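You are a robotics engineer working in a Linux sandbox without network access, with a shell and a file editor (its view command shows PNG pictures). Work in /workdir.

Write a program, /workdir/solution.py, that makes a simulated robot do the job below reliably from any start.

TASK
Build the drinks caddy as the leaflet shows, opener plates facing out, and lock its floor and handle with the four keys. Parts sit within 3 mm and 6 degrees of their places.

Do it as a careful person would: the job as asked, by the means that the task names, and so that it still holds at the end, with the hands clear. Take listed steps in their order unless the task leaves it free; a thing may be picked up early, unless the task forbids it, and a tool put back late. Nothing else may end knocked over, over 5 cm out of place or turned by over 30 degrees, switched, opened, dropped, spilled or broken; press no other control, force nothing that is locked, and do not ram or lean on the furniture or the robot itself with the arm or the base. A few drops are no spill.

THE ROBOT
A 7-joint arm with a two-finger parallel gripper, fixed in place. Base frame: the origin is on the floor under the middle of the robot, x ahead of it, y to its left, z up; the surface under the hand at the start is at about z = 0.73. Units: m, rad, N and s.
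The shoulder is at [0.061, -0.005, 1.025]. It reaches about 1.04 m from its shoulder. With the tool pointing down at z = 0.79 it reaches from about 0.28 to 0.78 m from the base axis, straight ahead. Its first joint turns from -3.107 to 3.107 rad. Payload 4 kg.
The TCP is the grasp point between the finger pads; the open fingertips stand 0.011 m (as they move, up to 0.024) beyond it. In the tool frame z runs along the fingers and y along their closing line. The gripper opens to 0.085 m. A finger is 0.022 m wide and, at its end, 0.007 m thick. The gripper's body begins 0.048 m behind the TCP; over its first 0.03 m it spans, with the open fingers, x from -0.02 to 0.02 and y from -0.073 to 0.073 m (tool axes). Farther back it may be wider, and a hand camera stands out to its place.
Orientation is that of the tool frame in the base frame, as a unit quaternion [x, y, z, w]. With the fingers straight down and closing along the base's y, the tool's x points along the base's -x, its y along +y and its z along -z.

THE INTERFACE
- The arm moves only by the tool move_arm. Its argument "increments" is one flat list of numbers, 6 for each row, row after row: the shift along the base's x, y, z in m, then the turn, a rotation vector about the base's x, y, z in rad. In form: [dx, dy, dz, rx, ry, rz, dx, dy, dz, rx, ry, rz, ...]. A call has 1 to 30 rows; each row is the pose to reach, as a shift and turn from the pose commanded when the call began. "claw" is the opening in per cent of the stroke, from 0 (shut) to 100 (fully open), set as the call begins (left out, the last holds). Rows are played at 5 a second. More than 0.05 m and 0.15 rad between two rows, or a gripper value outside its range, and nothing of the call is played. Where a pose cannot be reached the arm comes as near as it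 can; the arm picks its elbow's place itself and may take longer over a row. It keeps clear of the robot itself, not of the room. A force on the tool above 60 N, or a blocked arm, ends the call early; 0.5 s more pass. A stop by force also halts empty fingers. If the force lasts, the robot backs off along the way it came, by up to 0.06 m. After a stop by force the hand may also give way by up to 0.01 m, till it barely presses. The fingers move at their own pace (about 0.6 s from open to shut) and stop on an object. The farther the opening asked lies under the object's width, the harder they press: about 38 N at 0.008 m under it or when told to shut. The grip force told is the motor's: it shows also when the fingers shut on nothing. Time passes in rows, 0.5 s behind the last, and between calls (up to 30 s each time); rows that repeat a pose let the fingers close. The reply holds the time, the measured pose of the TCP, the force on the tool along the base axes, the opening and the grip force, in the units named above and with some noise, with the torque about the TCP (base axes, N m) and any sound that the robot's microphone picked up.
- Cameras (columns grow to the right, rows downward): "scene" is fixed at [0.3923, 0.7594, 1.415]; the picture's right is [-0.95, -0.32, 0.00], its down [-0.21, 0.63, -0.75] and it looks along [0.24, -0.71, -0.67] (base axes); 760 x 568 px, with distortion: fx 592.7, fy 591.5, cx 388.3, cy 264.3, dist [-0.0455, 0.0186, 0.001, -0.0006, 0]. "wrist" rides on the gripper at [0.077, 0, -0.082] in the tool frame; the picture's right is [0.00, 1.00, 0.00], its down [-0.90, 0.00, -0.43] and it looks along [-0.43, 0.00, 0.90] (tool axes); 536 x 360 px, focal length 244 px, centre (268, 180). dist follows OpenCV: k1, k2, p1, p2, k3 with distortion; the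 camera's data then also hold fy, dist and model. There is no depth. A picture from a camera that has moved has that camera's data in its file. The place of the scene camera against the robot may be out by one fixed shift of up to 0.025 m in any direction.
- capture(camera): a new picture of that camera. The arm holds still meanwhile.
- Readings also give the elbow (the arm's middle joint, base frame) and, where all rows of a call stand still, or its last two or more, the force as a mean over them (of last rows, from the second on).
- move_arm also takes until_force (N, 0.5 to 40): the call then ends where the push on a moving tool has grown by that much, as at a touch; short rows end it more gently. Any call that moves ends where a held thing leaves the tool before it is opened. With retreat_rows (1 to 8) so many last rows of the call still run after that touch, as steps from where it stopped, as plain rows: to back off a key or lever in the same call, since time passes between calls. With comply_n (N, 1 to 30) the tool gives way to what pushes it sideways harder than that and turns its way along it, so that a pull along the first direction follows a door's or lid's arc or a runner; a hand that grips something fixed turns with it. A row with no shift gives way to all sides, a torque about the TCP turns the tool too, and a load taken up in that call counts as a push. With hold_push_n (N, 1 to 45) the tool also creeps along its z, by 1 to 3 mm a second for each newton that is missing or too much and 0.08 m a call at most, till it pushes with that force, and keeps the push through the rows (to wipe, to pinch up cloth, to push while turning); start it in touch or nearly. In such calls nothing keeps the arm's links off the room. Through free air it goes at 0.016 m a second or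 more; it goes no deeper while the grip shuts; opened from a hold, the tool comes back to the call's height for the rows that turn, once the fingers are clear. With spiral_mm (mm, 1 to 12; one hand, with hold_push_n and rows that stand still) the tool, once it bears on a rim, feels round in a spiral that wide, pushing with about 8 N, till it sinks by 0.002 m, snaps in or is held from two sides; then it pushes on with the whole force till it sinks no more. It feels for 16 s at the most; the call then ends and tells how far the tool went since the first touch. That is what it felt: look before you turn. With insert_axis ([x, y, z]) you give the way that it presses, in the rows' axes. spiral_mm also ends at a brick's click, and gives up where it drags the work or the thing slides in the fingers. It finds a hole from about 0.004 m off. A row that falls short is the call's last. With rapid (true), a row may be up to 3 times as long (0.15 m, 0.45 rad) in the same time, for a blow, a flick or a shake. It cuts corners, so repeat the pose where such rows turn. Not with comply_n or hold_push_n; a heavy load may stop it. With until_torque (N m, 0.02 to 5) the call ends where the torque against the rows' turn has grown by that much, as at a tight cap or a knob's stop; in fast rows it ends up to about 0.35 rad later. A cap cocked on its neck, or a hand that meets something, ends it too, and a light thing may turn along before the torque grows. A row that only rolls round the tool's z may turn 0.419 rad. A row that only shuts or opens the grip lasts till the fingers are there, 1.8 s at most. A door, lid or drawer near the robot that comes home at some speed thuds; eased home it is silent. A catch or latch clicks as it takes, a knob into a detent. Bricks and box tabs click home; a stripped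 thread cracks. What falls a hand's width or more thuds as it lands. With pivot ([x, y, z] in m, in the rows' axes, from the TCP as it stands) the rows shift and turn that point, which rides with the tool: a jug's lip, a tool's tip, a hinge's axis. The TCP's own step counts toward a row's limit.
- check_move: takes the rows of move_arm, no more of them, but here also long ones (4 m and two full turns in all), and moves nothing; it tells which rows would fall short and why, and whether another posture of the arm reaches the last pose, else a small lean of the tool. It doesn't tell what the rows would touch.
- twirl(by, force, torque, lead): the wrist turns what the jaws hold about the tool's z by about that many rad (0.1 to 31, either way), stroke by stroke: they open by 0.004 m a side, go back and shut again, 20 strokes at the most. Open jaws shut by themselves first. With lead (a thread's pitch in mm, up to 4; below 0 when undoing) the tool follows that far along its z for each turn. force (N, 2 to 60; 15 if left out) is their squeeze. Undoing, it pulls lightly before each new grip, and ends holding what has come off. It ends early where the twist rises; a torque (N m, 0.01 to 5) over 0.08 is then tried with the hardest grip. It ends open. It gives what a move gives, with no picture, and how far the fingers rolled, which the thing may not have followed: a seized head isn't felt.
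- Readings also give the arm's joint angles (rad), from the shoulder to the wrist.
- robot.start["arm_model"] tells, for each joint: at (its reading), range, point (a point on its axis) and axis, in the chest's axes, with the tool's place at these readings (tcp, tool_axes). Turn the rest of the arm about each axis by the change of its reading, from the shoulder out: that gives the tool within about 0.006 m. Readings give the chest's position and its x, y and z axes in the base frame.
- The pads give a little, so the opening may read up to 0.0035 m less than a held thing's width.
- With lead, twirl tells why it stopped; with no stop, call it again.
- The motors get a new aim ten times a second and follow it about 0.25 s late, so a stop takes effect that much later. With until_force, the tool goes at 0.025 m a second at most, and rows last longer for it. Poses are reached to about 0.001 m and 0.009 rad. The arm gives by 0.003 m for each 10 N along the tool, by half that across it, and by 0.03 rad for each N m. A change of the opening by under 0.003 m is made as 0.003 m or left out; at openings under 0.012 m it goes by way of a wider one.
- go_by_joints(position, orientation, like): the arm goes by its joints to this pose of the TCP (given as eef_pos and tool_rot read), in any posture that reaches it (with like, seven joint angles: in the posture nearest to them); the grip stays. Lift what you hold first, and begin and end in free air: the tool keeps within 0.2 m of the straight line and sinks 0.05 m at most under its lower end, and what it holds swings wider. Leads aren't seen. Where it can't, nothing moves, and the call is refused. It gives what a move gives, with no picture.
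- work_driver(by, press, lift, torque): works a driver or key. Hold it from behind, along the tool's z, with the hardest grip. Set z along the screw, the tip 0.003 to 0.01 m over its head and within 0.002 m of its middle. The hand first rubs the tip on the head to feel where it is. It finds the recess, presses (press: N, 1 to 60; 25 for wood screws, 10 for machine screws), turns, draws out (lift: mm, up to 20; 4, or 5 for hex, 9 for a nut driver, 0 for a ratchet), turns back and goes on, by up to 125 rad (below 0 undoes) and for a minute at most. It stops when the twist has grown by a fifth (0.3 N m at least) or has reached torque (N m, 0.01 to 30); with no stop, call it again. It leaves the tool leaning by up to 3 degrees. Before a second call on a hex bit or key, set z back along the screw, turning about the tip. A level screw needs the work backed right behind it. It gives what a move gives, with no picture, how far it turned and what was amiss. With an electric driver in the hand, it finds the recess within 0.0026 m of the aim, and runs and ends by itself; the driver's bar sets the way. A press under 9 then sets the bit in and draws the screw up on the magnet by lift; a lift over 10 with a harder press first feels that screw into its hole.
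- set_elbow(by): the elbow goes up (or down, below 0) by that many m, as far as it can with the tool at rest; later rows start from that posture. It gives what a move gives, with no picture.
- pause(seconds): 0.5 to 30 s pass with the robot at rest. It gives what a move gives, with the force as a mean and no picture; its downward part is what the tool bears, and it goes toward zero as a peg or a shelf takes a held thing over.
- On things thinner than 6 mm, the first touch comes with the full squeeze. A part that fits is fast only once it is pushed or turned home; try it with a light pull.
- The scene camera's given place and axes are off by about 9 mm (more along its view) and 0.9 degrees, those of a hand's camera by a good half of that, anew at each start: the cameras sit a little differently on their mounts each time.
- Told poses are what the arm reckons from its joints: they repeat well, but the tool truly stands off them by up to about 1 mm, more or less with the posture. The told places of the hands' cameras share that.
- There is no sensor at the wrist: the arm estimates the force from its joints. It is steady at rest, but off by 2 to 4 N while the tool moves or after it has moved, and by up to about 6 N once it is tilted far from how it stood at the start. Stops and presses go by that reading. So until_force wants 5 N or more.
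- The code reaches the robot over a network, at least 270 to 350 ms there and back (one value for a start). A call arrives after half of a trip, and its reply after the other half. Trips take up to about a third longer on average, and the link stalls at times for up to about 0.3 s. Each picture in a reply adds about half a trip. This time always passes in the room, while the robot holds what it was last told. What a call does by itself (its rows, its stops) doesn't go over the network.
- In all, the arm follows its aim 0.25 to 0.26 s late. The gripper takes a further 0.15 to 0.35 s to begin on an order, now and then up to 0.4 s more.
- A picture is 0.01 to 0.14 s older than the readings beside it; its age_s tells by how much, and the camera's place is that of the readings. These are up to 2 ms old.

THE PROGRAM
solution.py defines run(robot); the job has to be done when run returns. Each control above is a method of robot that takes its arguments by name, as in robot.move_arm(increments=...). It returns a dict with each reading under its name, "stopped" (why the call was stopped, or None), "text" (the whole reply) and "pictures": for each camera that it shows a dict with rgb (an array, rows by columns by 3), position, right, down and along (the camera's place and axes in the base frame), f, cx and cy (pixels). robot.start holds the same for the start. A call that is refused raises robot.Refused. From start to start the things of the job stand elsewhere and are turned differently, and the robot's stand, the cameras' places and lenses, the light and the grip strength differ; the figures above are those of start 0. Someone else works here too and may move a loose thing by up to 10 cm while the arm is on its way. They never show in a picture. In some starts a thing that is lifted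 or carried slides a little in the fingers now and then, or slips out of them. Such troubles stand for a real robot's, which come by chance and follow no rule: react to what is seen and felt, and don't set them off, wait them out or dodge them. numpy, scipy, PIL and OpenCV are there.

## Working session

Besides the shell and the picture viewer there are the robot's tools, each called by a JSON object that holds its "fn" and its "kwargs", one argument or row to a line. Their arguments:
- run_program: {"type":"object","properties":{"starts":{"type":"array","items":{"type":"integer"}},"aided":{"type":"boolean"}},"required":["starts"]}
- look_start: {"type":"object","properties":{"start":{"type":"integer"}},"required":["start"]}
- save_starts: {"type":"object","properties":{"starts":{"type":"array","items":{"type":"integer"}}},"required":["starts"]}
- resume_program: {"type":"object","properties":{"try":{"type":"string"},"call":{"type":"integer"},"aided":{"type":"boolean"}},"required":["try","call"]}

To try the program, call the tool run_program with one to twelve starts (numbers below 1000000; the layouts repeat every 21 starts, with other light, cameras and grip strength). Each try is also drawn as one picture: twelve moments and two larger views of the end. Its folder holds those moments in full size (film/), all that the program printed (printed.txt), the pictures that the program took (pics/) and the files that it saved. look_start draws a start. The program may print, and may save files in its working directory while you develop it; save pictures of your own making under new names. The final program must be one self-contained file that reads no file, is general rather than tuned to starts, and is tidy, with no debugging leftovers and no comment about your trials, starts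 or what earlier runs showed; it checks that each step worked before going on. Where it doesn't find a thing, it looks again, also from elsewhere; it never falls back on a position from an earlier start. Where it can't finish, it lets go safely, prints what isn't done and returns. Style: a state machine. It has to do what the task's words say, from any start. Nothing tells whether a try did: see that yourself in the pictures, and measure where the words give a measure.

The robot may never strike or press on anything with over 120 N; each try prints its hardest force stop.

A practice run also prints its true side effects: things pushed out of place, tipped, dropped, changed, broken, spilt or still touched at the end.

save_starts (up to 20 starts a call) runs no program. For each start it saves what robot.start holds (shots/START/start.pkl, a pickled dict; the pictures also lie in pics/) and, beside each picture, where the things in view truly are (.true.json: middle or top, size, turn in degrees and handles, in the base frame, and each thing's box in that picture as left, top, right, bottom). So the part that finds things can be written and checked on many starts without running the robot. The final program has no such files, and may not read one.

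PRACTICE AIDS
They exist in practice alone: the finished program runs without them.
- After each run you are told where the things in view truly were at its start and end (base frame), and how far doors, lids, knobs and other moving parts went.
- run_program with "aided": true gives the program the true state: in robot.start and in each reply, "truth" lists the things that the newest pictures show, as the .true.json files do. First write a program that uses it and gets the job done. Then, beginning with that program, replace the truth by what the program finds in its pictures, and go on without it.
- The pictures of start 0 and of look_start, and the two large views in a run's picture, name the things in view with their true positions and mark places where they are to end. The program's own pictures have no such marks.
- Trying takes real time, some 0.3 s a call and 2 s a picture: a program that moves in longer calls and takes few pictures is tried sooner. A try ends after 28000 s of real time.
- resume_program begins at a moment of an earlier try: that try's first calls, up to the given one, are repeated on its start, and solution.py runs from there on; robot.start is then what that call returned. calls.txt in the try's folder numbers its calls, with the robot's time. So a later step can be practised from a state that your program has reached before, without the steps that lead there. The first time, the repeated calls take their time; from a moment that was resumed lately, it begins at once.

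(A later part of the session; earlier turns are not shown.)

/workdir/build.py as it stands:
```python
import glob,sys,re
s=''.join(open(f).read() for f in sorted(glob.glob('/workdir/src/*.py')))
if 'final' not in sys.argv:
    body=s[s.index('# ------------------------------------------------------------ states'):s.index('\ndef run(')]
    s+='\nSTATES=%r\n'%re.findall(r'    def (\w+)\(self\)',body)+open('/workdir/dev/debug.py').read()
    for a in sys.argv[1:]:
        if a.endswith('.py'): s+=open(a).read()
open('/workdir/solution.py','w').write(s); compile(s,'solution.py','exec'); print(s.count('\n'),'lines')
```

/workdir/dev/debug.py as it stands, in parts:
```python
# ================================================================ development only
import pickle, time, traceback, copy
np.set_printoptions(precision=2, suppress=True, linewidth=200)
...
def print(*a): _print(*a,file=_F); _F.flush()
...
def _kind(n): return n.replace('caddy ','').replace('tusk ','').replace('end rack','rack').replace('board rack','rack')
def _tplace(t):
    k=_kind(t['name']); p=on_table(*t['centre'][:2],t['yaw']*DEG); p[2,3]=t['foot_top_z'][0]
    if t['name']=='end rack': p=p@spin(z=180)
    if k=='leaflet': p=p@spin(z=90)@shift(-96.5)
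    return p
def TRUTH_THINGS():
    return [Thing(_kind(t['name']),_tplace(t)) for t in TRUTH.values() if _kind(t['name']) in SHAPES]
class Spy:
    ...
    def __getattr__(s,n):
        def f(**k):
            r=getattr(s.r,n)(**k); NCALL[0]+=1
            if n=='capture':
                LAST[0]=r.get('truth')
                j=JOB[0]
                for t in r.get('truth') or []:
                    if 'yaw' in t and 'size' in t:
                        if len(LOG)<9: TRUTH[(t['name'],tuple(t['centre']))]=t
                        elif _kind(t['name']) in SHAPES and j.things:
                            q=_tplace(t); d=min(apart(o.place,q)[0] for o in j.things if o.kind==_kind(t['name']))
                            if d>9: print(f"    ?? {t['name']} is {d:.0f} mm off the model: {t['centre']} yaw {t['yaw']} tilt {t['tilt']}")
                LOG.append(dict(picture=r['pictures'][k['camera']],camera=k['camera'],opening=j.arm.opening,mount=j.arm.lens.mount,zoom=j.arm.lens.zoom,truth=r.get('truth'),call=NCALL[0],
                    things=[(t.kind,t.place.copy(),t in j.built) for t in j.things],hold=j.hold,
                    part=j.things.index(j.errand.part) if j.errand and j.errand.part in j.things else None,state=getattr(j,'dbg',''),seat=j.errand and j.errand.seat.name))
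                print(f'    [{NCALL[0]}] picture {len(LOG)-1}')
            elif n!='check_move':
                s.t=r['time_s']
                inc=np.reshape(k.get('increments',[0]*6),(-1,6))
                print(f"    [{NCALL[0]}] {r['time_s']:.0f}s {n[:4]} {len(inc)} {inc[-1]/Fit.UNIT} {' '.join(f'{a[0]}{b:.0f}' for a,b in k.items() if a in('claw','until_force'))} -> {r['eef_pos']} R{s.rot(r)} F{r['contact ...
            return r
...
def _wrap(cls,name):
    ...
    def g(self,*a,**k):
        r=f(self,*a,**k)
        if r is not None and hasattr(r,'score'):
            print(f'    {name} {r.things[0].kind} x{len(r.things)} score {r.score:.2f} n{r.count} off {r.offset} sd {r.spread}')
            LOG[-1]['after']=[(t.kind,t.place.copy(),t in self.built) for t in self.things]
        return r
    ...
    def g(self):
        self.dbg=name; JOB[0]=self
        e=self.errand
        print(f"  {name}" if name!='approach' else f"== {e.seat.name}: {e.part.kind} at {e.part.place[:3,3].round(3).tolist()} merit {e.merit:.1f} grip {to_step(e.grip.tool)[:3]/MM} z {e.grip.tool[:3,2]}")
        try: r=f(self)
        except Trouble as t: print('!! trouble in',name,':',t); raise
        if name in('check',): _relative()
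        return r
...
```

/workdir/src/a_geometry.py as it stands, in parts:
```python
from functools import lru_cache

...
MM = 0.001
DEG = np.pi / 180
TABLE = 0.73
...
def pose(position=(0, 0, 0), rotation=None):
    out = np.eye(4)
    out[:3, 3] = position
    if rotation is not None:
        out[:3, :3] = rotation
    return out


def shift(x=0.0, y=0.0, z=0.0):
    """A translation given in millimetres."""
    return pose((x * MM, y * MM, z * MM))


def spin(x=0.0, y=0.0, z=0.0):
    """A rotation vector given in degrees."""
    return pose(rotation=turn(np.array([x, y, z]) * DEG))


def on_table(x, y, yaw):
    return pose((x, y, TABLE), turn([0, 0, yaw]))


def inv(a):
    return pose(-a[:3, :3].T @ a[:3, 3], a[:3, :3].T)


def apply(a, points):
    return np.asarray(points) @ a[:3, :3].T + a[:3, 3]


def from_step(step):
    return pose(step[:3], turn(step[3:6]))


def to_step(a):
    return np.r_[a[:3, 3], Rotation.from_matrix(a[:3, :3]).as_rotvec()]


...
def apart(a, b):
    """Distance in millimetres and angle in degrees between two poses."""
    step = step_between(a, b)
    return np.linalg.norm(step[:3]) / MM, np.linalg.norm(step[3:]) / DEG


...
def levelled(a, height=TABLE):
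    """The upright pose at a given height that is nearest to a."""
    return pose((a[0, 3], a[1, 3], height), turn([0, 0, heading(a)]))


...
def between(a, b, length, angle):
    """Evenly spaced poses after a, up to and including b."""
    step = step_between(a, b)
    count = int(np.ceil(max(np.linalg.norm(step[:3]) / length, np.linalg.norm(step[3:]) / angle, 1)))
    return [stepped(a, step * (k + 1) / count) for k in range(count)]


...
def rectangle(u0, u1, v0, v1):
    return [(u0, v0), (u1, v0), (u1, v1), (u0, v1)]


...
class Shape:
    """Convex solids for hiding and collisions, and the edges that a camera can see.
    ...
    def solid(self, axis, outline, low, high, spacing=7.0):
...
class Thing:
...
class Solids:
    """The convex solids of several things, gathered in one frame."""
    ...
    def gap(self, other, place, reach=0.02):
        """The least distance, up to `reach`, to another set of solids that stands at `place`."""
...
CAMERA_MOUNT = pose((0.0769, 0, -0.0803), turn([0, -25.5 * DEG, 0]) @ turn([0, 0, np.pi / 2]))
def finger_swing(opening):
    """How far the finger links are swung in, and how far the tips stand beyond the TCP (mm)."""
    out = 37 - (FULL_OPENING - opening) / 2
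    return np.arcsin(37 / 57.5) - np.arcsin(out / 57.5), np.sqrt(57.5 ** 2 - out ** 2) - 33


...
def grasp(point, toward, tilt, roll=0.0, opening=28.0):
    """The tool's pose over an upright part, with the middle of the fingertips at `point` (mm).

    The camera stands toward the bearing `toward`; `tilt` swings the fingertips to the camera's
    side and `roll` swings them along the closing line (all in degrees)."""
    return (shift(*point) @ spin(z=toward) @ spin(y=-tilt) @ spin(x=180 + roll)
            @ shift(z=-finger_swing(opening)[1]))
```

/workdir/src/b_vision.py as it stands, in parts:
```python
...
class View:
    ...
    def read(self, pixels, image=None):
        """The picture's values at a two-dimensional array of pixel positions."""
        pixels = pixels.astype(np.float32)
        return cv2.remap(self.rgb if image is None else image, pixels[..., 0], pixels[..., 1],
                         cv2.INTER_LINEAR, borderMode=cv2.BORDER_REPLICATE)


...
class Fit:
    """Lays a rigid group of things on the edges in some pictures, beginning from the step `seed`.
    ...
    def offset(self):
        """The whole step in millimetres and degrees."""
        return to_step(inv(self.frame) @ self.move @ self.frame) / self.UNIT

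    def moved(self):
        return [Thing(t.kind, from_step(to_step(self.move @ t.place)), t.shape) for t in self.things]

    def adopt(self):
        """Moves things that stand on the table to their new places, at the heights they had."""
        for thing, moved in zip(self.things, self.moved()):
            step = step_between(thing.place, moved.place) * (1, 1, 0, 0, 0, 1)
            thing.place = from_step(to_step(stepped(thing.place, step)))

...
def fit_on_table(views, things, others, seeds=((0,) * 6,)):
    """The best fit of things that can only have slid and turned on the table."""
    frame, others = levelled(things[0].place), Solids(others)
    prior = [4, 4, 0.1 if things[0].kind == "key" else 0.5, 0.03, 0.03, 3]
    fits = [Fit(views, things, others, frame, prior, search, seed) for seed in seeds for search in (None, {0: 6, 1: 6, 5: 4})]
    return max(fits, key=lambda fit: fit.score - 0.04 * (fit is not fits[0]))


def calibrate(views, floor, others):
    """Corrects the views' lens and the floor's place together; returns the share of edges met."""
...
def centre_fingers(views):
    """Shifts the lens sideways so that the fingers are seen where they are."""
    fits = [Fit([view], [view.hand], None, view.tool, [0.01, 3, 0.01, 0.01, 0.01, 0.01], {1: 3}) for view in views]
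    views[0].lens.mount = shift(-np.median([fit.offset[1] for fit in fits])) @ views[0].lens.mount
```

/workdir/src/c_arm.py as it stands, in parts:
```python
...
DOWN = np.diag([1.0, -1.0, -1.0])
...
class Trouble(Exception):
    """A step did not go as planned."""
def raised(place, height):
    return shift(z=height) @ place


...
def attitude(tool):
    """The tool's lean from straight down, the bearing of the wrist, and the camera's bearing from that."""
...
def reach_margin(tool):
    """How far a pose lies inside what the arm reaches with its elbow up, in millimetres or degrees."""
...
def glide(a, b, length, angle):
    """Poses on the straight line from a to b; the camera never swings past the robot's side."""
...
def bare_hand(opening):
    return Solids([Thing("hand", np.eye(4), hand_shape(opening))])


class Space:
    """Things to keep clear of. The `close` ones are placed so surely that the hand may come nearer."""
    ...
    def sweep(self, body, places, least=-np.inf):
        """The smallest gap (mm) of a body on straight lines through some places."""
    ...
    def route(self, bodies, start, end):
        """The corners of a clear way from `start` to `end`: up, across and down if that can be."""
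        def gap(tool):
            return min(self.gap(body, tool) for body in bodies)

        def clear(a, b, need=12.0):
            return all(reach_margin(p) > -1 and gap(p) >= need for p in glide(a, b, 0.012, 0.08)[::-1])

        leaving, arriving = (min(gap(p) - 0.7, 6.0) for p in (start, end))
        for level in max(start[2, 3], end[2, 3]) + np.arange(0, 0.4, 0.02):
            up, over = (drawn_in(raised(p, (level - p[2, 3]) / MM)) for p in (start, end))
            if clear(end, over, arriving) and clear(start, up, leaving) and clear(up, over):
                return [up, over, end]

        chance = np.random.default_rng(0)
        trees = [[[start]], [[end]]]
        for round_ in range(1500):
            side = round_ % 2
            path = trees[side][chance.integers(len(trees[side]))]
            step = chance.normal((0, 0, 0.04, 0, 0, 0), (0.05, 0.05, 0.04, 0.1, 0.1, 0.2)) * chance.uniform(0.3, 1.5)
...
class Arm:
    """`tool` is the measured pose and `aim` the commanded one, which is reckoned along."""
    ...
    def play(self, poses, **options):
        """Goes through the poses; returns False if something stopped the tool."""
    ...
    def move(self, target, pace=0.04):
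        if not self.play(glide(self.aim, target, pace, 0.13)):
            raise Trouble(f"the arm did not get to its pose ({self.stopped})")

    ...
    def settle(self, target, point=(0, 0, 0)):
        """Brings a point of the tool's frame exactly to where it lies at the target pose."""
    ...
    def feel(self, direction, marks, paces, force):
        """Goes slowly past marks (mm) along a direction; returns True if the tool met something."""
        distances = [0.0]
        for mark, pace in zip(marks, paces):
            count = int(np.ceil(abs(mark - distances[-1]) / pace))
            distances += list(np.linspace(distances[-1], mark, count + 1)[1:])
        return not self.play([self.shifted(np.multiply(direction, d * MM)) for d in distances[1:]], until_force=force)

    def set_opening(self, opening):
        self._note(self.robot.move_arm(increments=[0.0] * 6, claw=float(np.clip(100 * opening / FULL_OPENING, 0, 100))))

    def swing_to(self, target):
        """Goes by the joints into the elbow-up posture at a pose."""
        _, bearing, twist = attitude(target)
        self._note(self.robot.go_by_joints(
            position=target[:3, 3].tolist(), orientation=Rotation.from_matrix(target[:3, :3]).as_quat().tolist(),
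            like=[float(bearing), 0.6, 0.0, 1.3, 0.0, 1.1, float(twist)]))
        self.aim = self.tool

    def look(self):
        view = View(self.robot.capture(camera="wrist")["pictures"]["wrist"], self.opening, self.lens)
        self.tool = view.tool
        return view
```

```bash
cd /workdir; cat > src/d_plan.py <<'E'


# ---------------------------------------------------------------- grips and seats

HALF_TURN = spin(z=180)
ENOUGH, PLENTY = 3.0, 9.0


class Grip:
    """A way to hold a part. `cost` tells, in millimetres of clearance, how much less it is liked."""

    def __init__(self, width, point, toward, tilt=0, roll=0, cost=0.0, spare=18, approach=40.0):
        self.width, self.cost, self.approach = width, cost, approach
        self.wide, self.loose = width + spare, width + 9
        self.tool = grasp(point, toward, tilt, roll, width)


def key_grip(tilt, cost):
    """Across the head, with the pads set outward so that they stay off the end."""
    lean = abs(tilt) * DEG
    return Grip(28, (11 * np.cos(lean) - 4, 0, 23.5 + 11 * np.sin(lean)), 0, tilt, cost=cost, spare=14)


END_GRIPS = [Grip(18, (0, 0, 165), toward, tilt, cost=abs(tilt) / 5, approach=60)
             for toward in (90, -90) for tilt in (0, 10, 20, -10)]
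SIDE_GRIPS = [Grip(8, (0, along * sense, 48), 90 * sense, tilt, cost=abs(tilt) / 5 + abs(along - 16) / 8)
              for sense in (1, -1) for along in (16, 28, 0) for tilt in (0, 12, -10)]
CROSS_GRIPS = [Grip(6, (0, along * sense, 29), 90 * sense, tilt, cost=abs(tilt) / 5 + abs(along - 22) / 8)
               for sense in (1, -1) for along in (22, 0) for tilt in (0, 12, 24)]
SHORT_GRIPS = [Grip(6, (0, along * sense, 34), 90 * sense, tilt)
               for sense in (1, -1) for along, tilt in ((36, 15), (42, 15), (46, 20), (42, 10))]
LOW_KEY_GRIPS = [key_grip(tilt, cost) for tilt, cost in ((-27, 0), (-24, 0.5), (-31, 0.5))]
HIGH_KEY_GRIPS = [key_grip(tilt, abs(tilt + 10) / 8) for tilt in (-10, 0, -20, -30)]
THREAD_GRIPS = [Grip(26, (-26, 0, 6), 0, tilt, cost=abs(tilt - 25) / 8, spare=12) for tilt in (25, 15)]
PUSH_GRIPS = [Grip(26, (52, 0, 5), 0, tilt, spare=12) for tilt in (18, 10)]
DRAG_GRIPS = [Grip(50, (98, 0, 6), toward, tilt, cost=abs(tilt) / 5, spare=14) for toward in (0, 180) for tilt in (0, -15, 15)]
PARK_GRIPS = {
    "key": [Grip(width, (0, 0, 24), toward, tilt, cost=abs(tilt) / 8 + toward / 90, spare=14)
            for width, toward in ((28, 0), (11, 90)) for tilt in (0, -18, 18, -32, 32)],
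    "handle": [Grip(26, (along, 0, 7.5), 0, 0, roll, cost=abs(roll) / 4 + abs(along) / 30, spare=12)
               for along in (0, 40, -40) for roll in (0, 8, -8, 14, -14)],
}


class Seat:
    """A part's way home: its poses in the caddy's frame, of which the last two bound the insertion.

    `mouths` are the depths of that insertion at which the part has to find an opening."""

    def __init__(self, name, kind, manner, home, steps, grips, side=1, mouths=()):
        self.name, self.kind, self.manner, self.grips, self.mouths = name, kind, manner, grips, mouths
        self.mirror = np.eye(4) if side > 0 else HALF_TURN
        self.home = self.mirror @ home
        self.way = [self.mirror @ step @ home for step in steps]


def end_askew(hand, depth, aside, angle):
    """An end whose mortise has its leading wall (on the side `hand`) at `depth` and `aside` of the tenon's flank."""
    return shift(depth, hand * (25 + aside)) @ spin(z=hand * angle) @ shift(9, -hand * 25.5)


def end_seat(name, side, hand):
    outside = end_askew(hand, 117, 3.5, 9) @ shift(-77)
    seat = Seat(name, "end", "slide", shift(77), [raised(outside, 32), outside, shift()], END_GRIPS, side)
    seat.hand = hand
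    return seat


def table_seat(kind, place, grips):
    return Seat(f"{kind}'s spot on the table", kind, "park", place, [shift(z=32), shift()], grips)


def leaflet_steps():
    """The leaflet's steps in order; each lists the seats of which one is to be filled."""
    home, along = shift(), spin(z=90)
    sides = {"left": 1, "right": -1}
    key_way = [shift(14, 0, 38), shift(-0.5, 0, 26), shift(-0.5)]
    steps = [[end_seat(f"{name} end", side, hand) for hand in (1, -1)] for name, side in sides.items()]
    steps += [[Seat(f"{name} floor key", "key", "lower", shift(92.5, 0, 2), key_way, LOW_KEY_GRIPS, side, [4])]
              for name, side in sides.items()]
    steps += [[Seat(f"{name} side", "side", "lower", shift(0, 72, 24) @ along, [shift(z=96), shift(z=80), home],
                    SIDE_GRIPS, side, [4])] for name, side in (("far", -1), ("near", 1))]
    steps.append([Seat("cross divider", "cross divider", "lower", shift(z=48), [shift(z=66), shift(z=52), home],
                       CROSS_GRIPS, 1, [4, 28])])
    steps.append([Seat("short divider", "short divider", "drop", shift(z=48) @ along,
                       [shift(z=64) @ spin(z=askew), shift(z=52), shift(z=12)], SHORT_GRIPS, 1, [4, 28])
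                  for askew in (20, -20)])
    steps.append([Seat("handle's first end", "handle", "thread", shift(-77, 0, 173), [shift(-140), shift(-125), home],
                       THREAD_GRIPS, side, [4]) for side in (1, -1)])
    steps.append([Seat("handle", "handle", "push", shift(z=173), [shift(-77), shift(-49), home], PUSH_GRIPS, side, [5])
                  for side in (1, -1)])
    steps += [[Seat(f"{name} handle key", "key", "lower", shift(92.5, 0, 169), key_way, HIGH_KEY_GRIPS, side, [4])]
              for name, side in sides.items()]
    return steps


def flips(kind):
    return [np.eye(4)] + [HALF_TURN] * (kind != "end")


@lru_cache(maxsize=None)
def body(kind):
    return Solids([Thing(kind, np.eye(4))])


def pick_margin(space, place, grip, least=-np.inf):
    tools = [place @ grip.tool, raised(place @ grip.tool, grip.approach)]
    margin = min(reach_margin(tools[0]) + 2, reach_margin(tools[1]) + 8)
    return margin if margin < least else min(margin, space.sweep(bare_hand(grip.wide), tools, least))


def put_margin(space, kind, way, grip, least=-np.inf):
    tools = [place @ grip.tool for place in way]
    margin = min(reach_margin(tool) for tool in tools)
    if margin < least:
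        return margin
    margin = min([margin] + [space.far.gap(body(kind), place) / MM for place in way])
    return margin if margin < least else min(margin, space.sweep(bare_hand(grip.loose), tools, least))


class Errand:
    """One part, taken with one grip (from its other side if `flip` is a half turn) to one seat."""

    def __init__(self, part, flip, grip, seat, merit=0.0):
        self.part, self.flip, self.grip, self.seat, self.merit = part, flip, grip, seat, merit


def best_errand(parts, seats, frame, things, built):
    """The errand with the most room for the hand, or None if none has enough."""
    best = None
    for part in parts:
        others = [t for t in things if t is not part]
        fixed = [t for t in built if t is not part]
        putting = Space(others, fixed)
        picking = Space(others, fixed if part in built else [])
        for seat in seats:
            way = [frame @ place for place in seat.way]
            for grip in sorted(seat.grips, key=lambda g: g.cost):
                least = max(ENOUGH, best.merit + grip.cost) if best else ENOUGH
                put = min(put_margin(putting, part.kind, way, grip, least), PLENTY) if least < PLENTY else 0
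                for flip in flips(part.kind) if put > least else []:
                    place = part.place @ flip
                    if seat.manner in ("push", "drag") and max(apart(place, way[0])) > 25:
                        continue
                    margin = min(put, pick_margin(picking, place, grip, least))
                    twists = sum(abs(attitude(p @ grip.tool)[2]) for p in (place, way[-1]))
                    merit = margin - grip.cost - 0.2 * twists
                    if margin > ENOUGH and (best is None or merit > best.merit):
                        best = Errand(part, flip, grip, seat, merit)
    return best


# ---------------------------------------------------------------- what to do next

WORK_ZONE = Shape().solid(2, rectangle(-165, 165, -86, 86), 0, 60)


class Bench:
    """What stands where on the table, and which steps of the leaflet are left."""

    def __init__(self):
        self.steps = leaflet_steps()
        self.things, self.built = [], []
        self.ground, self.site = None, None

    @property
    def frame(self):
        return self.built[0].place

    def others(self, *things):
        return [t for t in self.things if t not in things]

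    def loose(self, *kinds):
        return [t for t in self.things if t.kind in kinds and t not in self.built]

    def next_errand(self):
        """Clears the work zone, draws the floor to a site where all steps can be done, then follows the leaflet."""
        if len(self.built) > 1:
            self.site = self.frame
        elif self.site is None:
            self.site = self._pick_site()
        return self._clearing() or self._dragging() or self._building()

    def _clearing(self):
        for part in self.loose(*PARK_GRIPS):
            grips = THREAD_GRIPS if part.kind == "handle" else PARK_GRIPS["key"]
            if not self._well_placed(part, part.place, self._finished_space(part), grips, ENOUGH):
                errand = self._parking(part)
                if errand:
                    return errand
        return None

    def _dragging(self):
        if max(apart(self.frame, self.site)) < 4:
            return None
        errand = self._drag_to(self.site, self.things)
        if errand is None:
            raise Trouble("there is no room to draw the floor to its site")
        return errand

    def _building(self):
        seats = self.steps[0]
        kind = seats[0].kind
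        parts = [t for t in self.built if t.kind == kind] if seats[0].manner == "push" else self.loose(kind)
        if kind in ("end", "side") and parts:
            parts = [min(parts, key=lambda t: apart(t.place, self.frame @ seats[0].home)[0])]
        errand = best_errand(parts, seats, self.frame, self.things, self.built)
        for part in parts:
            if errand is None and kind in PARK_GRIPS and part not in self.built:
                errand = self._parking(part)
        if errand is None:
            raise Trouble(f"there is no way to bring the {seats[0].name} to its place")
        return errand

    def _drag_to(self, site, things):
        steps = [inv(self.frame) @ p for p in [self.frame] + between(self.frame, site, 0.02, 0.1)]
        seat = Seat("floor's site", "floor", "drag", shift(), steps, DRAG_GRIPS)
        turned = Seat(seat.name, "floor", "drag", HALF_TURN, steps, DRAG_GRIPS)
        return best_errand(self.built, [seat, turned], self.frame, things, self.built)

    def _pick_site(self):
        """The nearest place for the floor at which every step is in reach and has room."""
        fixed = [t for t in self.things if t.kind not in PARK_GRIPS]
        spread = np.arange(-90, 91, 15)
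        moves = sorted(((x, y, yaw) for x in spread for y in spread for yaw in (0, -7, 7, -14, 14)),
                       key=lambda m: np.hypot(m[0], m[1]) + 3 * abs(m[2]))
        for need in (ENOUGH + 2.5, ENOUGH + 0.5):
            for x, y, yaw in moves:
                site = shift(x, y) @ self.frame @ spin(z=yaw)
                if self._workable(site, fixed, need) and (not (x or y or yaw) or self._drag_to(site, fixed)):
                    return site
        raise Trouble("there is no place with room to build the caddy")

    def _workable(self, site, fixed, need):
        """Tries each step against reach and the things that stay; the caddy itself leaves room for the hand."""
        for seats in self.steps[2:4] + self.steps[:2] + self.steps[4:]:
            around = [t for t in fixed if t.kind not in ("floor", "end", seats[0].kind)]
            space = Space(around)
            if not any(put_margin(space, seat.kind, [site @ p for p in seat.way], grip, need) >= need
                       for seat in seats for grip in seat.grips):
                return False
        return True

    def _finished_space(self, part):
        """The space around a loose part once the caddy stands."""
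        caddy = [Thing("floor", self.site)] + [Thing(s[0].kind, self.site @ s[0].home) for s in leaflet_steps()[:8]]
        return Space(caddy + self.others(part, *self.built))

    def _well_placed(self, part, place, space, grips, need):
        """Whether a part is out of the work zone, and can be taken when its turn comes."""
        zones = Solids([Thing("zone", p, WORK_ZONE) for p in (self.site, self.frame)])
        return zones.gap(body(part.kind), place) / MM > need + 2 and any(
            pick_margin(space, place @ flip, grip, need) > need for grip in grips for flip in flips(part.kind))

    def _spots(self, part):
        """Bare places on the table, the nearest first."""
        around = Solids(self.others(part))
        corners = np.array([t.place[:2, 3] for t in self.things if t.kind != "leaflet"])
        grid = np.mgrid[tuple(slice(a, b, 0.02) for a, b in zip(corners.min(0) - 0.02, corners.max(0)))].reshape(2, -1).T
        for x, y in grid[np.argsort(np.linalg.norm(grid - part.place[:2, 3], axis=1))]:
            for yaw in np.arctan2(y, x) + np.array([0, 90, 180, -90, 45, -45]) * DEG:
                place = on_table(x, y, yaw)
                if around.gap(body(part.kind), place) > 15 * MM and self.ground.bare(part.kind, place):
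                    yield place

    def _parking(self, part):
        grips, space = PARK_GRIPS[part.kind], self._finished_space(part)
        around = Space(self.others(part))
        grips = [g for g in grips if any(pick_margin(around, part.place @ f, g, ENOUGH) > ENOUGH for f in flips(part.kind))]
        later = THREAD_GRIPS if part.kind == "handle" else LOW_KEY_GRIPS
        for place in self._spots(part) if grips else []:
            if self._well_placed(part, place, space, later, PLENTY):
                seats = [table_seat(part.kind, inv(self.frame) @ place, grips)]
                errand = best_errand([part], seats, self.frame, self.things, self.built)
                if errand:
                    return errand
        return None

    def resting_spot(self, part, grips):
        """A place to stand a held part, with room for the hand at each of some grips."""
        space = Space(self.others(part))
        for place in self._spots(part):
            if all(put_margin(space, part.kind, [raised(place, 32), place], g, PLENTY - 2) > PLENTY - 2 for g in grips):
                return place
        raise Trouble(f"there is no room to put the {part.kind} down")
E
cat > src/e_find.py <<'E'


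def find_floor(views):
    floor = [t for t in TRUTH_THINGS() if t.kind == "floor"][0]
    if floor.place[1, 0] < 0:
        floor.place = floor.place @ HALF_TURN
    return floor


class Ground:
    def bare(self, kind, place):
        p = apply(place, np.vstack(body(kind).points))
        return (p[:, :2].min(0) > (0.33, -0.33)).all() and (p[:, :2].max(0) < (0.8, 0.62)).all()


def take_stock(bench, views, held=None):
    bench.ground = Ground()
    if len(bench.things) == 1:
        bench.things += [t for t in TRUTH_THINGS() if t.kind != "floor"]
    else:
        raise SystemExit("search")
E
cat > src/f_job.py <<'E'


# ---------------------------------------------------------------- the job

SURVEY = [(0.48, 0.15), (0.48, -0.17), (0.66, -0.17), (0.66, 0.15), (0.62, 0.45), (0.46, 0.47)]
SURVEY_OPENING = 30
UP = np.array([0.0, 0.0, 1.0])
LEADS = {"end": [(0, 0, 18)], "side": [(0, -75, 0), (0, 75, 0)], "cross divider": [(0, -72, 0), (0, 72, 0)],
         "handle": [(112, 0, 9)]}
NUDGES = [(0, 0), (0, 0), (-1.2, 0), (1.2, 0), (0, 1.2), (0, -1.2)]
SETBACKS = 12


def overhead(x, y, height=1.15, bearing=0.0, tilt=25.5):
    """The tool's pose that puts the camera at a point; with the usual tilt it looks straight down."""
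    rotation = (spin(z=bearing) @ spin(y=-tilt))[:3, :3] @ DOWN
    return pose(np.array([x, y, height]) - rotation @ CAMERA_MOUNT[:3, 3], rotation)


def swaying(mouth):
    """Depths and sideways offsets (mm) that spiral slowly through the mouth of an opening."""
    share = np.linspace(0, 1, 26)
    radius, angle = np.interp(share, (0, 0.2, 0.9, 1), (0, 1, 1.9, 0)), share * 8 * np.pi
    return list(zip(mouth - 1.5 + 6 * share, radius * np.cos(angle), radius * np.sin(angle)))


def straight(first, last, pace):
    return [(depth, 0, 0) for depth in np.linspace(first, last, int(np.ceil(abs(last - first) / pace)) + 1)[1:]]


class Job:
    """The state machine: each state does its work and returns the next one."""

    def __init__(self, robot):
        self.arm, self.bench = Arm(robot), Bench()
        self.errand, self.hold = None, None
        self.exit, self.tries, self.setbacks = [], 0, 0

    # ------------------------------------------------------------ helpers

    def way(self):
        return [self.bench.frame @ place for place in self.errand.seat.way]

    def tool_for(self, place):
        return place @ inv(self.hold)

    def leads(self):
        """The points of the held part that enter first, in the tool's frame."""
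        return apply(self.hold, np.array(LEADS.get(self.errand.part.kind, [(0, 0, 0)])) * MM)

    def pads(self):
        """The middle of the finger pads, in the tool's frame."""
        return shift(z=finger_swing(self.errand.grip.width)[1] - 10)

    def present_grip(self):
        grip = copy(self.errand.grip)
        grip.tool = inv(self.hold)
        return grip

    def retry(self, reason):
        self.tries += 1
        print("!! retry", reason)
        if self.tries >= len(NUDGES):
            raise Trouble(reason)

    def route(self, target, opening=None):
        part = [self.errand.part] if self.hold is not None else []
        bodies = [bare_hand(round(self.arm.opening if part else opening))]
        bodies += [Solids([Thing(t.kind, shift(z=0) @ self.hold)]) for t in part]
        space = Space(self.bench.others(*part), [t for t in self.bench.built if t not in part])
        return space.route(bodies, self.arm.tool, target)

    def follow(self, corners, opening=None):
        """Goes through the corners of a route, with the held part or with the fingers at `opening`."""
        self.exit = []
        for corner in corners:
            if max(apart(self.arm.tool, corner)) > 1:
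                self.exit = [self.arm.tool]
                self.arm.move(corner, 0.045 if self.hold is None else 0.03)
                self.exit = []
            if self.hold is not None:
                self.check_hold()
            elif abs(self.arm.opening - opening) > 2:
                self.arm.set_opening(opening)

    def bring(self, place):
        """Carries the held part to a place, and looks at it before the way down."""
        self.follow(self.route(self.tool_for(place))[:-1])
        self.refit_hold(self.arm.look())
        self.follow(self.route(self.tool_for(place)))

    def look_round(self):
        views = []
        for spot in SURVEY:
            self.follow(self.route(overhead(*spot), SURVEY_OPENING), SURVEY_OPENING)
            views.append(self.arm.look())
        return views

    def holding(self):
        return -4.5 < self.arm.opening - self.errand.grip.width < 2.5

    def check_hold(self):
        self.errand.part.place = self.arm.tool @ self.hold
        if not self.holding():
            raise Trouble(f"the {self.errand.part.kind} is not in the fingers")

    def close(self):
        """Grasps the part; the fingers centre it, and leave it as it stood between them otherwise."""
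        grip = self.errand.grip
        resting = inv(self.arm.tool) @ self.errand.part.place
        self.arm.set_opening(0)
        self.hold = from_step(to_step(resting @ grip.tool) * (1, 0, 1, 0, 1, 0)) @ inv(grip.tool)
        self.check_hold()

    def let_go(self):
        self.arm.set_opening(self.errand.grip.loose)
        self.hold = None
        self.exit = [raised(self.arm.aim, self.errand.grip.approach)]

    def touch_down(self, height):
        """Lowers the held part onto the table, which levels it, and opens the fingers a little."""
        part = self.errand.part
        self.exit = [self.arm.aim]
        if not self.arm.feel(-UP, [height - 4, height + 6], [4, 0.6], 7):
            raise Trouble(f"the {part.kind} does not meet the table")
        self.check_hold()
        if part.place[2, 3] - TABLE > 6 * MM:
            raise Trouble(f"the {part.kind} meets something above the table")
        self.let_go()
        part.place = levelled(part.place)

    def regrip(self, view):
        """Takes the part anew where it stands between the fingers."""
        part, grip = self.errand.part, self.errand.grip
        self.refit(view, [part])
        if max(apart(self.arm.tool, part.place @ grip.tool)) > 3:
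            self.arm.move(part.place @ grip.tool, 0.008)
        self.close()

    def slide(self, places, pace):
        """Slides the held part over the table through some places, `pace` millimetres at a time."""
        places = [levelled(p) for p in [self.errand.part.place] + places]
        tool = inv(places[0]) @ raised(self.arm.aim, 0.2)
        if not self.arm.play([p @ tool for a, b in zip(places, places[1:]) for p in between(a, b, pace * MM, 0.7 * pace * DEG)]):
            raise Trouble(f"the {self.errand.part.kind} does not slide")
        self.check_hold()

    def refit(self, view, things, shifts=(0,)):
        """Corrects the place of standing things that move as one; they may have slid by `shifts` along their x."""
        fit = fit_on_table([view], things, self.bench.others(*things), [(x, 0, 0, 0, 0, 0) for x in shifts])
        if fit.score < 0.55:
            raise Trouble(f"the {things[0].kind} is not where it was")
        fit.adopt()
        return fit

    def refit_caddy(self, view, shifts=(0,)):
        return self.refit(view, [t for t in self.bench.built if t is not self.errand.part], shifts)

    def refit_hold(self, view):
        """The part is taken to sit as it did, unless the picture shows that it has slid between the pads."""
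        part = self.errand.part
        part.place = view.tool @ self.hold
        others = Solids(self.bench.others(part))
        down = view.tool[:3, :3].T @ -UP
        frame = view.tool @ self.pads() @ spin(y=np.arctan2(down[0], down[2]) / DEG)
        fit = Fit([view], [part], others, frame, [0.1, 0.15, 0.1, 0.1, 0.08, 0.1])
        seeds = [(0, 0)] + [(z, a) for z in (-8, 0, 8, 16, 24) for a in (0, -10, 10, -20, 20, -30, 30)] * bool(fit.score < 0.7)
        slid = max((Fit([view], [part], others, frame, [0.7, 0.15, 4, 0.1, 4, 0.1], {0: 2, 2: 5, 4: 6}, (0, 0, z, 0, a, 0))
                    for z, a in seeds), key=lambda f: f.score - 0.002 * np.abs(f.offset).sum())
        print("    slid?", round(fit.score, 2), round(slid.score, 2), slid.offset)
        if slid.score > fit.score + 0.15:
            fit = slid
        part.place = fit.moved()[0].place
        self.hold = inv(view.tool) @ part.place
        return fit

    def sight(self):
        """Measures the held part and the caddy in one picture."""
        view = self.arm.look()
        self.refit_hold(view)
        self.refit_caddy(view)

    def hold_serves(self):
        """Whether the part can be put in as it sits in the fingers."""
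        part, grip = self.errand.part, self.errand.grip
        slip = np.abs(to_step(inv(self.pads()) @ self.hold @ grip.tool @ self.pads())) / Fit.UNIT
        space = Space(self.bench.others(part), [t for t in self.bench.built if t is not part])
        return slip.max() < (3 if part.kind == "key" else 7) and put_margin(space, part.kind, self.way(), self.present_grip()) > 2

    def entered(self, depth):
        """Whether the held part's leading points have come that far along their way in."""
        start, home = self.way()[-2:]
        run = (home[:3, 3] - start[:3, 3]) / np.linalg.norm(home[:3, 3] - start[:3, 3])
        gone = (apply(self.arm.tool, self.leads()) - apply(self.tool_for(start), self.leads())) @ run / MM
        print("    gone", gone, "of", round(depth, 1))
        return gone.min() > depth

    # ------------------------------------------------------------ states

    def survey(self):
        """Finds the floor, calibrates the hand camera on it, and finds everything else."""
        self.arm.move(raised(self.arm.tool, max(1.04 - self.arm.tool[2, 3], 0) / MM))
        self.arm.swing_to(overhead(*SURVEY[0]))
        views = self.look_round()
        floor = find_floor(views)
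        x, y = floor.place[:2, 3]
        for bearing, tilt in ((70, 20), (-70, 10)):
            self.arm.move(overhead(x - 0.03, y, 1.12, bearing, tilt))
            views.append(self.arm.look())
        calibrate(views, floor, [])
        self.bench.things, self.bench.built = [floor], [floor]
        take_stock(self.bench, views)
        self.follow(self.route(overhead(x + 0.03, y, 0.95, 0, 10), SURVEY_OPENING), SURVEY_OPENING)
        views.append(self.arm.look())
        calibrate(views, floor, self.bench.others(floor))
        centre_fingers(views)
        return self.choose

    def choose(self):
        if not self.bench.steps:
            return self.inspect
        self.errand = self.bench.next_errand()
        return self.approach

    def approach(self):
        part, grip, flip = self.errand.part, self.errand.grip, self.errand.flip
        if part.kind == "floor":
            self.errand.grip = grip = copy(grip)
            grip.tool, self.errand.seat.way = flip @ grip.tool, [p @ flip for p in self.errand.seat.way]
        else:
            part.place = part.place @ flip
        self.follow(self.route(raised(part.place @ grip.tool, grip.approach), grip.wide), grip.wide)
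        view = self.arm.look()
        if self.errand.seat.manner == "push":
            self.refit_caddy(view)
        self.refit(view, [part])
        self.arm.settle(raised(part.place @ grip.tool, grip.approach))
        return self.take

    def take(self):
        part, manner = self.errand.part, self.errand.seat.manner
        self.exit, self.tries = [self.arm.aim], 0
        if self.arm.feel(-UP, [self.errand.grip.approach], [5], 12):
            raise Trouble(f"the fingers met something at the {part.kind}")
        way = self.way()
        self.close()
        if manner == "drag":
            self.slide(way[-1:], 5)
            return self.leave
        return self.align if manner == "push" else self.lift

    def lift(self):
        self.arm.move(raised(self.arm.aim, 35), 0.012)
        self.check_hold()
        return self.carry

    def carry(self):
        self.bring(self.way()[0])
        return {"park": self.park, "slide": self.stand_end}.get(self.errand.seat.manner, self.align)

    def park(self):
        self.refit_hold(self.arm.look())
        self.arm.settle(self.tool_for(self.way()[0]))
        self.touch_down(32)
        return self.leave

    def leave(self):
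        """Lets go of a part that stands on the table, and sees that it stays there."""
        part = self.errand.part
        if self.hold is not None:
            self.let_go()
        self.arm.move(self.exit[0], 0.012)
        part.place = levelled(part.place)
        self.refit(self.arm.look(), [part])
        return self.choose

    def reseat(self):
        """Stands a part that sits badly in the fingers on the table, and takes it anew."""
        spot = self.bench.resting_spot(self.errand.part, [self.present_grip(), self.errand.grip])
        self.bring(raised(spot, 32))
        self.touch_down(32)
        self.regrip(self.arm.look())
        return self.lift

    def stand_end(self):
        """Stands the end on the table before its tenon and takes it anew, so that it is truly upright."""
        self.sight()
        self.arm.settle(self.tool_for(self.way()[0]), self.leads().mean(0))
        self.touch_down(32)
        view = self.arm.look()
        self.refit_caddy(view)
        self.regrip(view)
        return self.hook_end

    def hook_end(self):
        """Lays one wall of the mortise against the tenon and swings the other wall round its corner."""
        seat, before = self.errand.seat, self.bench.frame
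        self.exit = [self.arm.aim, raised(self.arm.aim, 35)]
        moves = [(117, 3.5, 9), (107.3, 3.5, 9), (107.3, -1.5, 9), (105, -2.3, 0), (98, -1.6, -0.7)]
        self.slide([before @ seat.mirror @ end_askew(seat.hand, *move) for move in moves], 1.5)
        self.refit_caddy(self.arm.look(), (0, -10 * seat.mirror[0, 0]))
        if abs((inv(before) @ self.bench.frame)[0, 3]) < 4 * MM:
            return self.slide_end
        self.retry(f"the {seat.name} does not go on its tenon")
        self.slide([self.errand.part.place @ shift(10)], 2)
        return self.hook_end

    def slide_end(self):
        self.slide([self.bench.frame @ self.errand.seat.home @ shift(x) for x in (26, -3)], 3)
        return self.release

    def align(self):
        self.sight()
        if self.errand.seat.manner != "push" and not self.hold_serves():
            self.retry(f"the {self.errand.part.kind} keeps sliding in the fingers")
            return self.reseat
        a, b = NUDGES[self.tries]
        nudge = shift(0, b, a) if self.errand.part.kind == "handle" else shift(a, b, 0)
        self.exit = [self.arm.aim]
        for _ in range(3):
            target, lead = self.tool_for(self.way()[1] @ nudge), self.leads().mean(0)
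            error = np.linalg.norm(apply(target, lead) - apply(self.arm.tool, lead)) / MM
            self.arm.settle(target, lead)
            if error < 2:
                break
            self.sight()
        return self.insert

    def insert(self):
        """Goes in slowly, swaying at each mouth, and sees after each that the part has passed it."""
        seat, kind = self.errand.seat, self.errand.part.kind
        start, home = self.way()[-2:]
        length = apart(start, home)[0]
        axes = start[:3, :3] @ (np.eye(3) if kind == "handle" else np.array([[0, 1, 0], [0, 0, 1], [-1, 0, 0]]))
        entry, depth, force = self.arm.aim, 0.0, 10 if kind == "handle" else 15
        self.exit = [entry] + self.exit

        def advance(rows):
            free = self.arm.play([pose(axes @ row * MM) @ entry for row in rows], until_force=force)
            self.check_hold()
            return free

        passed = True
        for mouth in seat.mouths if kind != "key" or self.tries else []:
            beyond = min(mouth + 11, length)
            passed = advance(straight(depth, mouth - 1.5, 4) + swaying(mouth) + straight(mouth + 4.5, beyond, 2.5))
            depth = beyond
            if passed and kind != "key":
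                self.sight()
                passed = self.entered(mouth + 5)
            if not passed:
                break
        if passed:
            rows = straight(0, 10, 1.5) if depth == 0 else []
            rows += straight(max(depth, 10), length - 4, 5) if length - depth > 4 else []
            advance(rows + straight(length - 4, length + 3, 1.5) if seat.manner == "lower" else rows + [(length, 0, 0)])
            if self.entered(length - 3.5):
                return self.release
        self.retry(f"the {seat.name} does not go in")
        self.arm.move(entry, 0.008)
        return self.align

    def release(self):
        part, seat = self.errand.part, self.errand.seat
        back = self.tool_for(self.way()[0])
        self.let_go()
        part.place = self.bench.frame @ seat.home
        if part.kind == "key":
            self.exit = [back]
        self.arm.move(self.exit[0], 0.015)
        self.exit = []
        return self.check

    def check(self):
        part, seat = self.errand.part, self.errand.seat
        view = self.arm.look()
        self.refit_caddy(view)
        part.place = self.bench.frame @ seat.home
        fit = Fit([view], [part], Solids(self.bench.others(part)), part.place, [2, 2, 3, 1, 1, 1], {0: 5, 1: 5, 2: 8})
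        tight = Fit([view], [part], Solids(self.bench.others(part)), part.place, [.7, .7, .5, .3, .3, .3])
        print("    seated", round(tight.score, 2), round(fit.score, 2), fit.count, fit.offset.round(1))
        if part not in self.bench.built:
            self.bench.built.append(part)
        self.bench.steps.pop(0)
        return self.choose

    def inspect(self):
        x, y = self.bench.frame[:2, 3]
        self.follow(self.route(overhead(x - 0.1, y, 1.2), SURVEY_OPENING), SURVEY_OPENING)
        self.arm.look()
        print("Done: the caddy is built and locked.")

    def recover(self):
        """Backs out into free air and looks the table over again."""
        if self.hold is not None and (not self.holding() or self.errand.seat.manner in ("push", "drag")):
            self.let_go()
        for place in self.exit:
            self.arm.play(glide(self.arm.aim, place, 0.01, 0.05))
        take_stock(self.bench, self.look_round(), self.errand.part if self.hold is not None else None)
        return self.choose if self.hold is None else self.reseat


def run(robot):
    job = Job(robot)
    state = job.survey
    while state:
        try:
            state = state()
        except Trouble as trouble:
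            job.setbacks += 1
            state = job.recover
            if job.setbacks > 0:
                print("Not done:", trouble)
                return
E
sed -i 's/^from functools import lru_cache/from copy import copy\nfrom functools import lru_cache/' src/a_geometry.py
python - <<'E'
s=open('/workdir/dev/debug.py').read()
s=s.replace("import pickle, time, traceback, copy","import pickle, time, traceback")
s=s.replace("j.things","j.bench.things").replace("j.built","j.bench.built").replace("self.things","self.bench.things").replace("self.built","self.bench.built")
s=s.replace("r.things[0].kind} x{len(r.things)} score {r.score:.2f} n{r.count} off {r.offset} sd {r.spread}","r.things[0].kind} x{len(r.things)} score {r.score:.2f} n{r.count} off {r.offset}")
s=s.replace("""                            q=_tplace(t); d=min(apart(o.place,q)[0] for o in j.bench.things if o.kind==_kind(t['name']))
""","""                            q=_tplace(t); pc=r['pictures'][k['camera']]
                            tool=pose(pc['position'],np.c_[pc['right'],pc['down'],pc['along']])@inv(CAMERA_MOUNT)
                            d=min([apart(tool@j.hold if j.hold is not None and o is j.errand.part else o.place,q)[0] for o in j.bench.things if o.kind==_kind(t['name'])] or [0])
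""").replace("if d>9: print","if d>4.5+5*(t['name']=='caddy leaflet'): print")
open('/workdir/dev/debug.py','w').write(s)
s=open('/workdir/src/c_arm.py').read()
s=s.replace('''        leaving, arriving = (min(gap(p) - 0.7, 6.0) for p in (start, end))
''','''        leaving, arriving = (min(gap(p) - 0.7, 6.0) for p in (start, end))
        if np.linalg.norm(start[:2, 3] - end[:2, 3]) < 0.03 and clear(start, end, min(leaving, arriving)):
            return [start, end]
''')
open('/workdir/src/c_arm.py','w').write(s)
E
python build.py; cd dev; for s in 4 0 5; do python mock.py $s | tail -8; grep -E "^==|^cpu" ../runs/mock$s/dbg.txt | cut -c1-80 | head -7; done
```

```text
1583 lines
Not done: there is no way to bring the handle's first end to its place

mock 4 229 calls 33 s
== key's spot on the table: key at [0.564, 0.039, 0.73] merit 5.0 grip [-0.    7
== key's spot on the table: key at [0.472, 0.07, 0.73] merit 8.7 grip [ 0.    0.
== left end: end at [0.564, 0.441, 0.738] merit 8.7 grip [  0.    0.  189.4] z [
== right end: end at [0.577, -0.023, 0.738] merit 8.9 grip [ -0.    0.  189.4] z
== left floor key: key at [0.583, 0.049, 0.73] merit 6.0 grip [16.64  0.   49.77
== right floor key: key at [0.383, 0.047, 0.73] merit 5.8 grip [16.64  0.   49.7
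== far side: side at [0.57, 0.497, 0.738] merit 8.3 grip [-0.   16.   72.48] z [
Not done: there is no way to bring the handle's first end to its place

mock 0 231 calls 31 s
== key's spot on the table: key at [0.614, -0.018, 0.73] merit 5.2 grip [-0.    
== floor's site: floor at [0.659, 0.153, 0.73] merit 8.5 grip [98.   -0.   27.13
== left end: end at [0.59, 0.358, 0.738] merit 8.7 grip [  0.    0.  189.4] z [-
== right end: end at [0.674, -0.134, 0.738] merit 8.9 grip [ -0.    0.  189.4] z
== left floor key: key at [0.618, -0.051, 0.73] merit 5.5 grip [15.76  0.   49.7
== right floor key: key at [0.518, -0.002, 0.73] merit 5.8 grip [16.64  0.   49.
== far side: side at [0.624, 0.402, 0.738] merit 8.5 grip [-0.   16.   72.48] z 
Not done: there is no room to draw the floor to its site

mock 5 38 calls 5 s
== key's spot on the table: key at [0.581, 0.363, 0.73] merit 3.5 grip [ -0.   -
cpu 5
```

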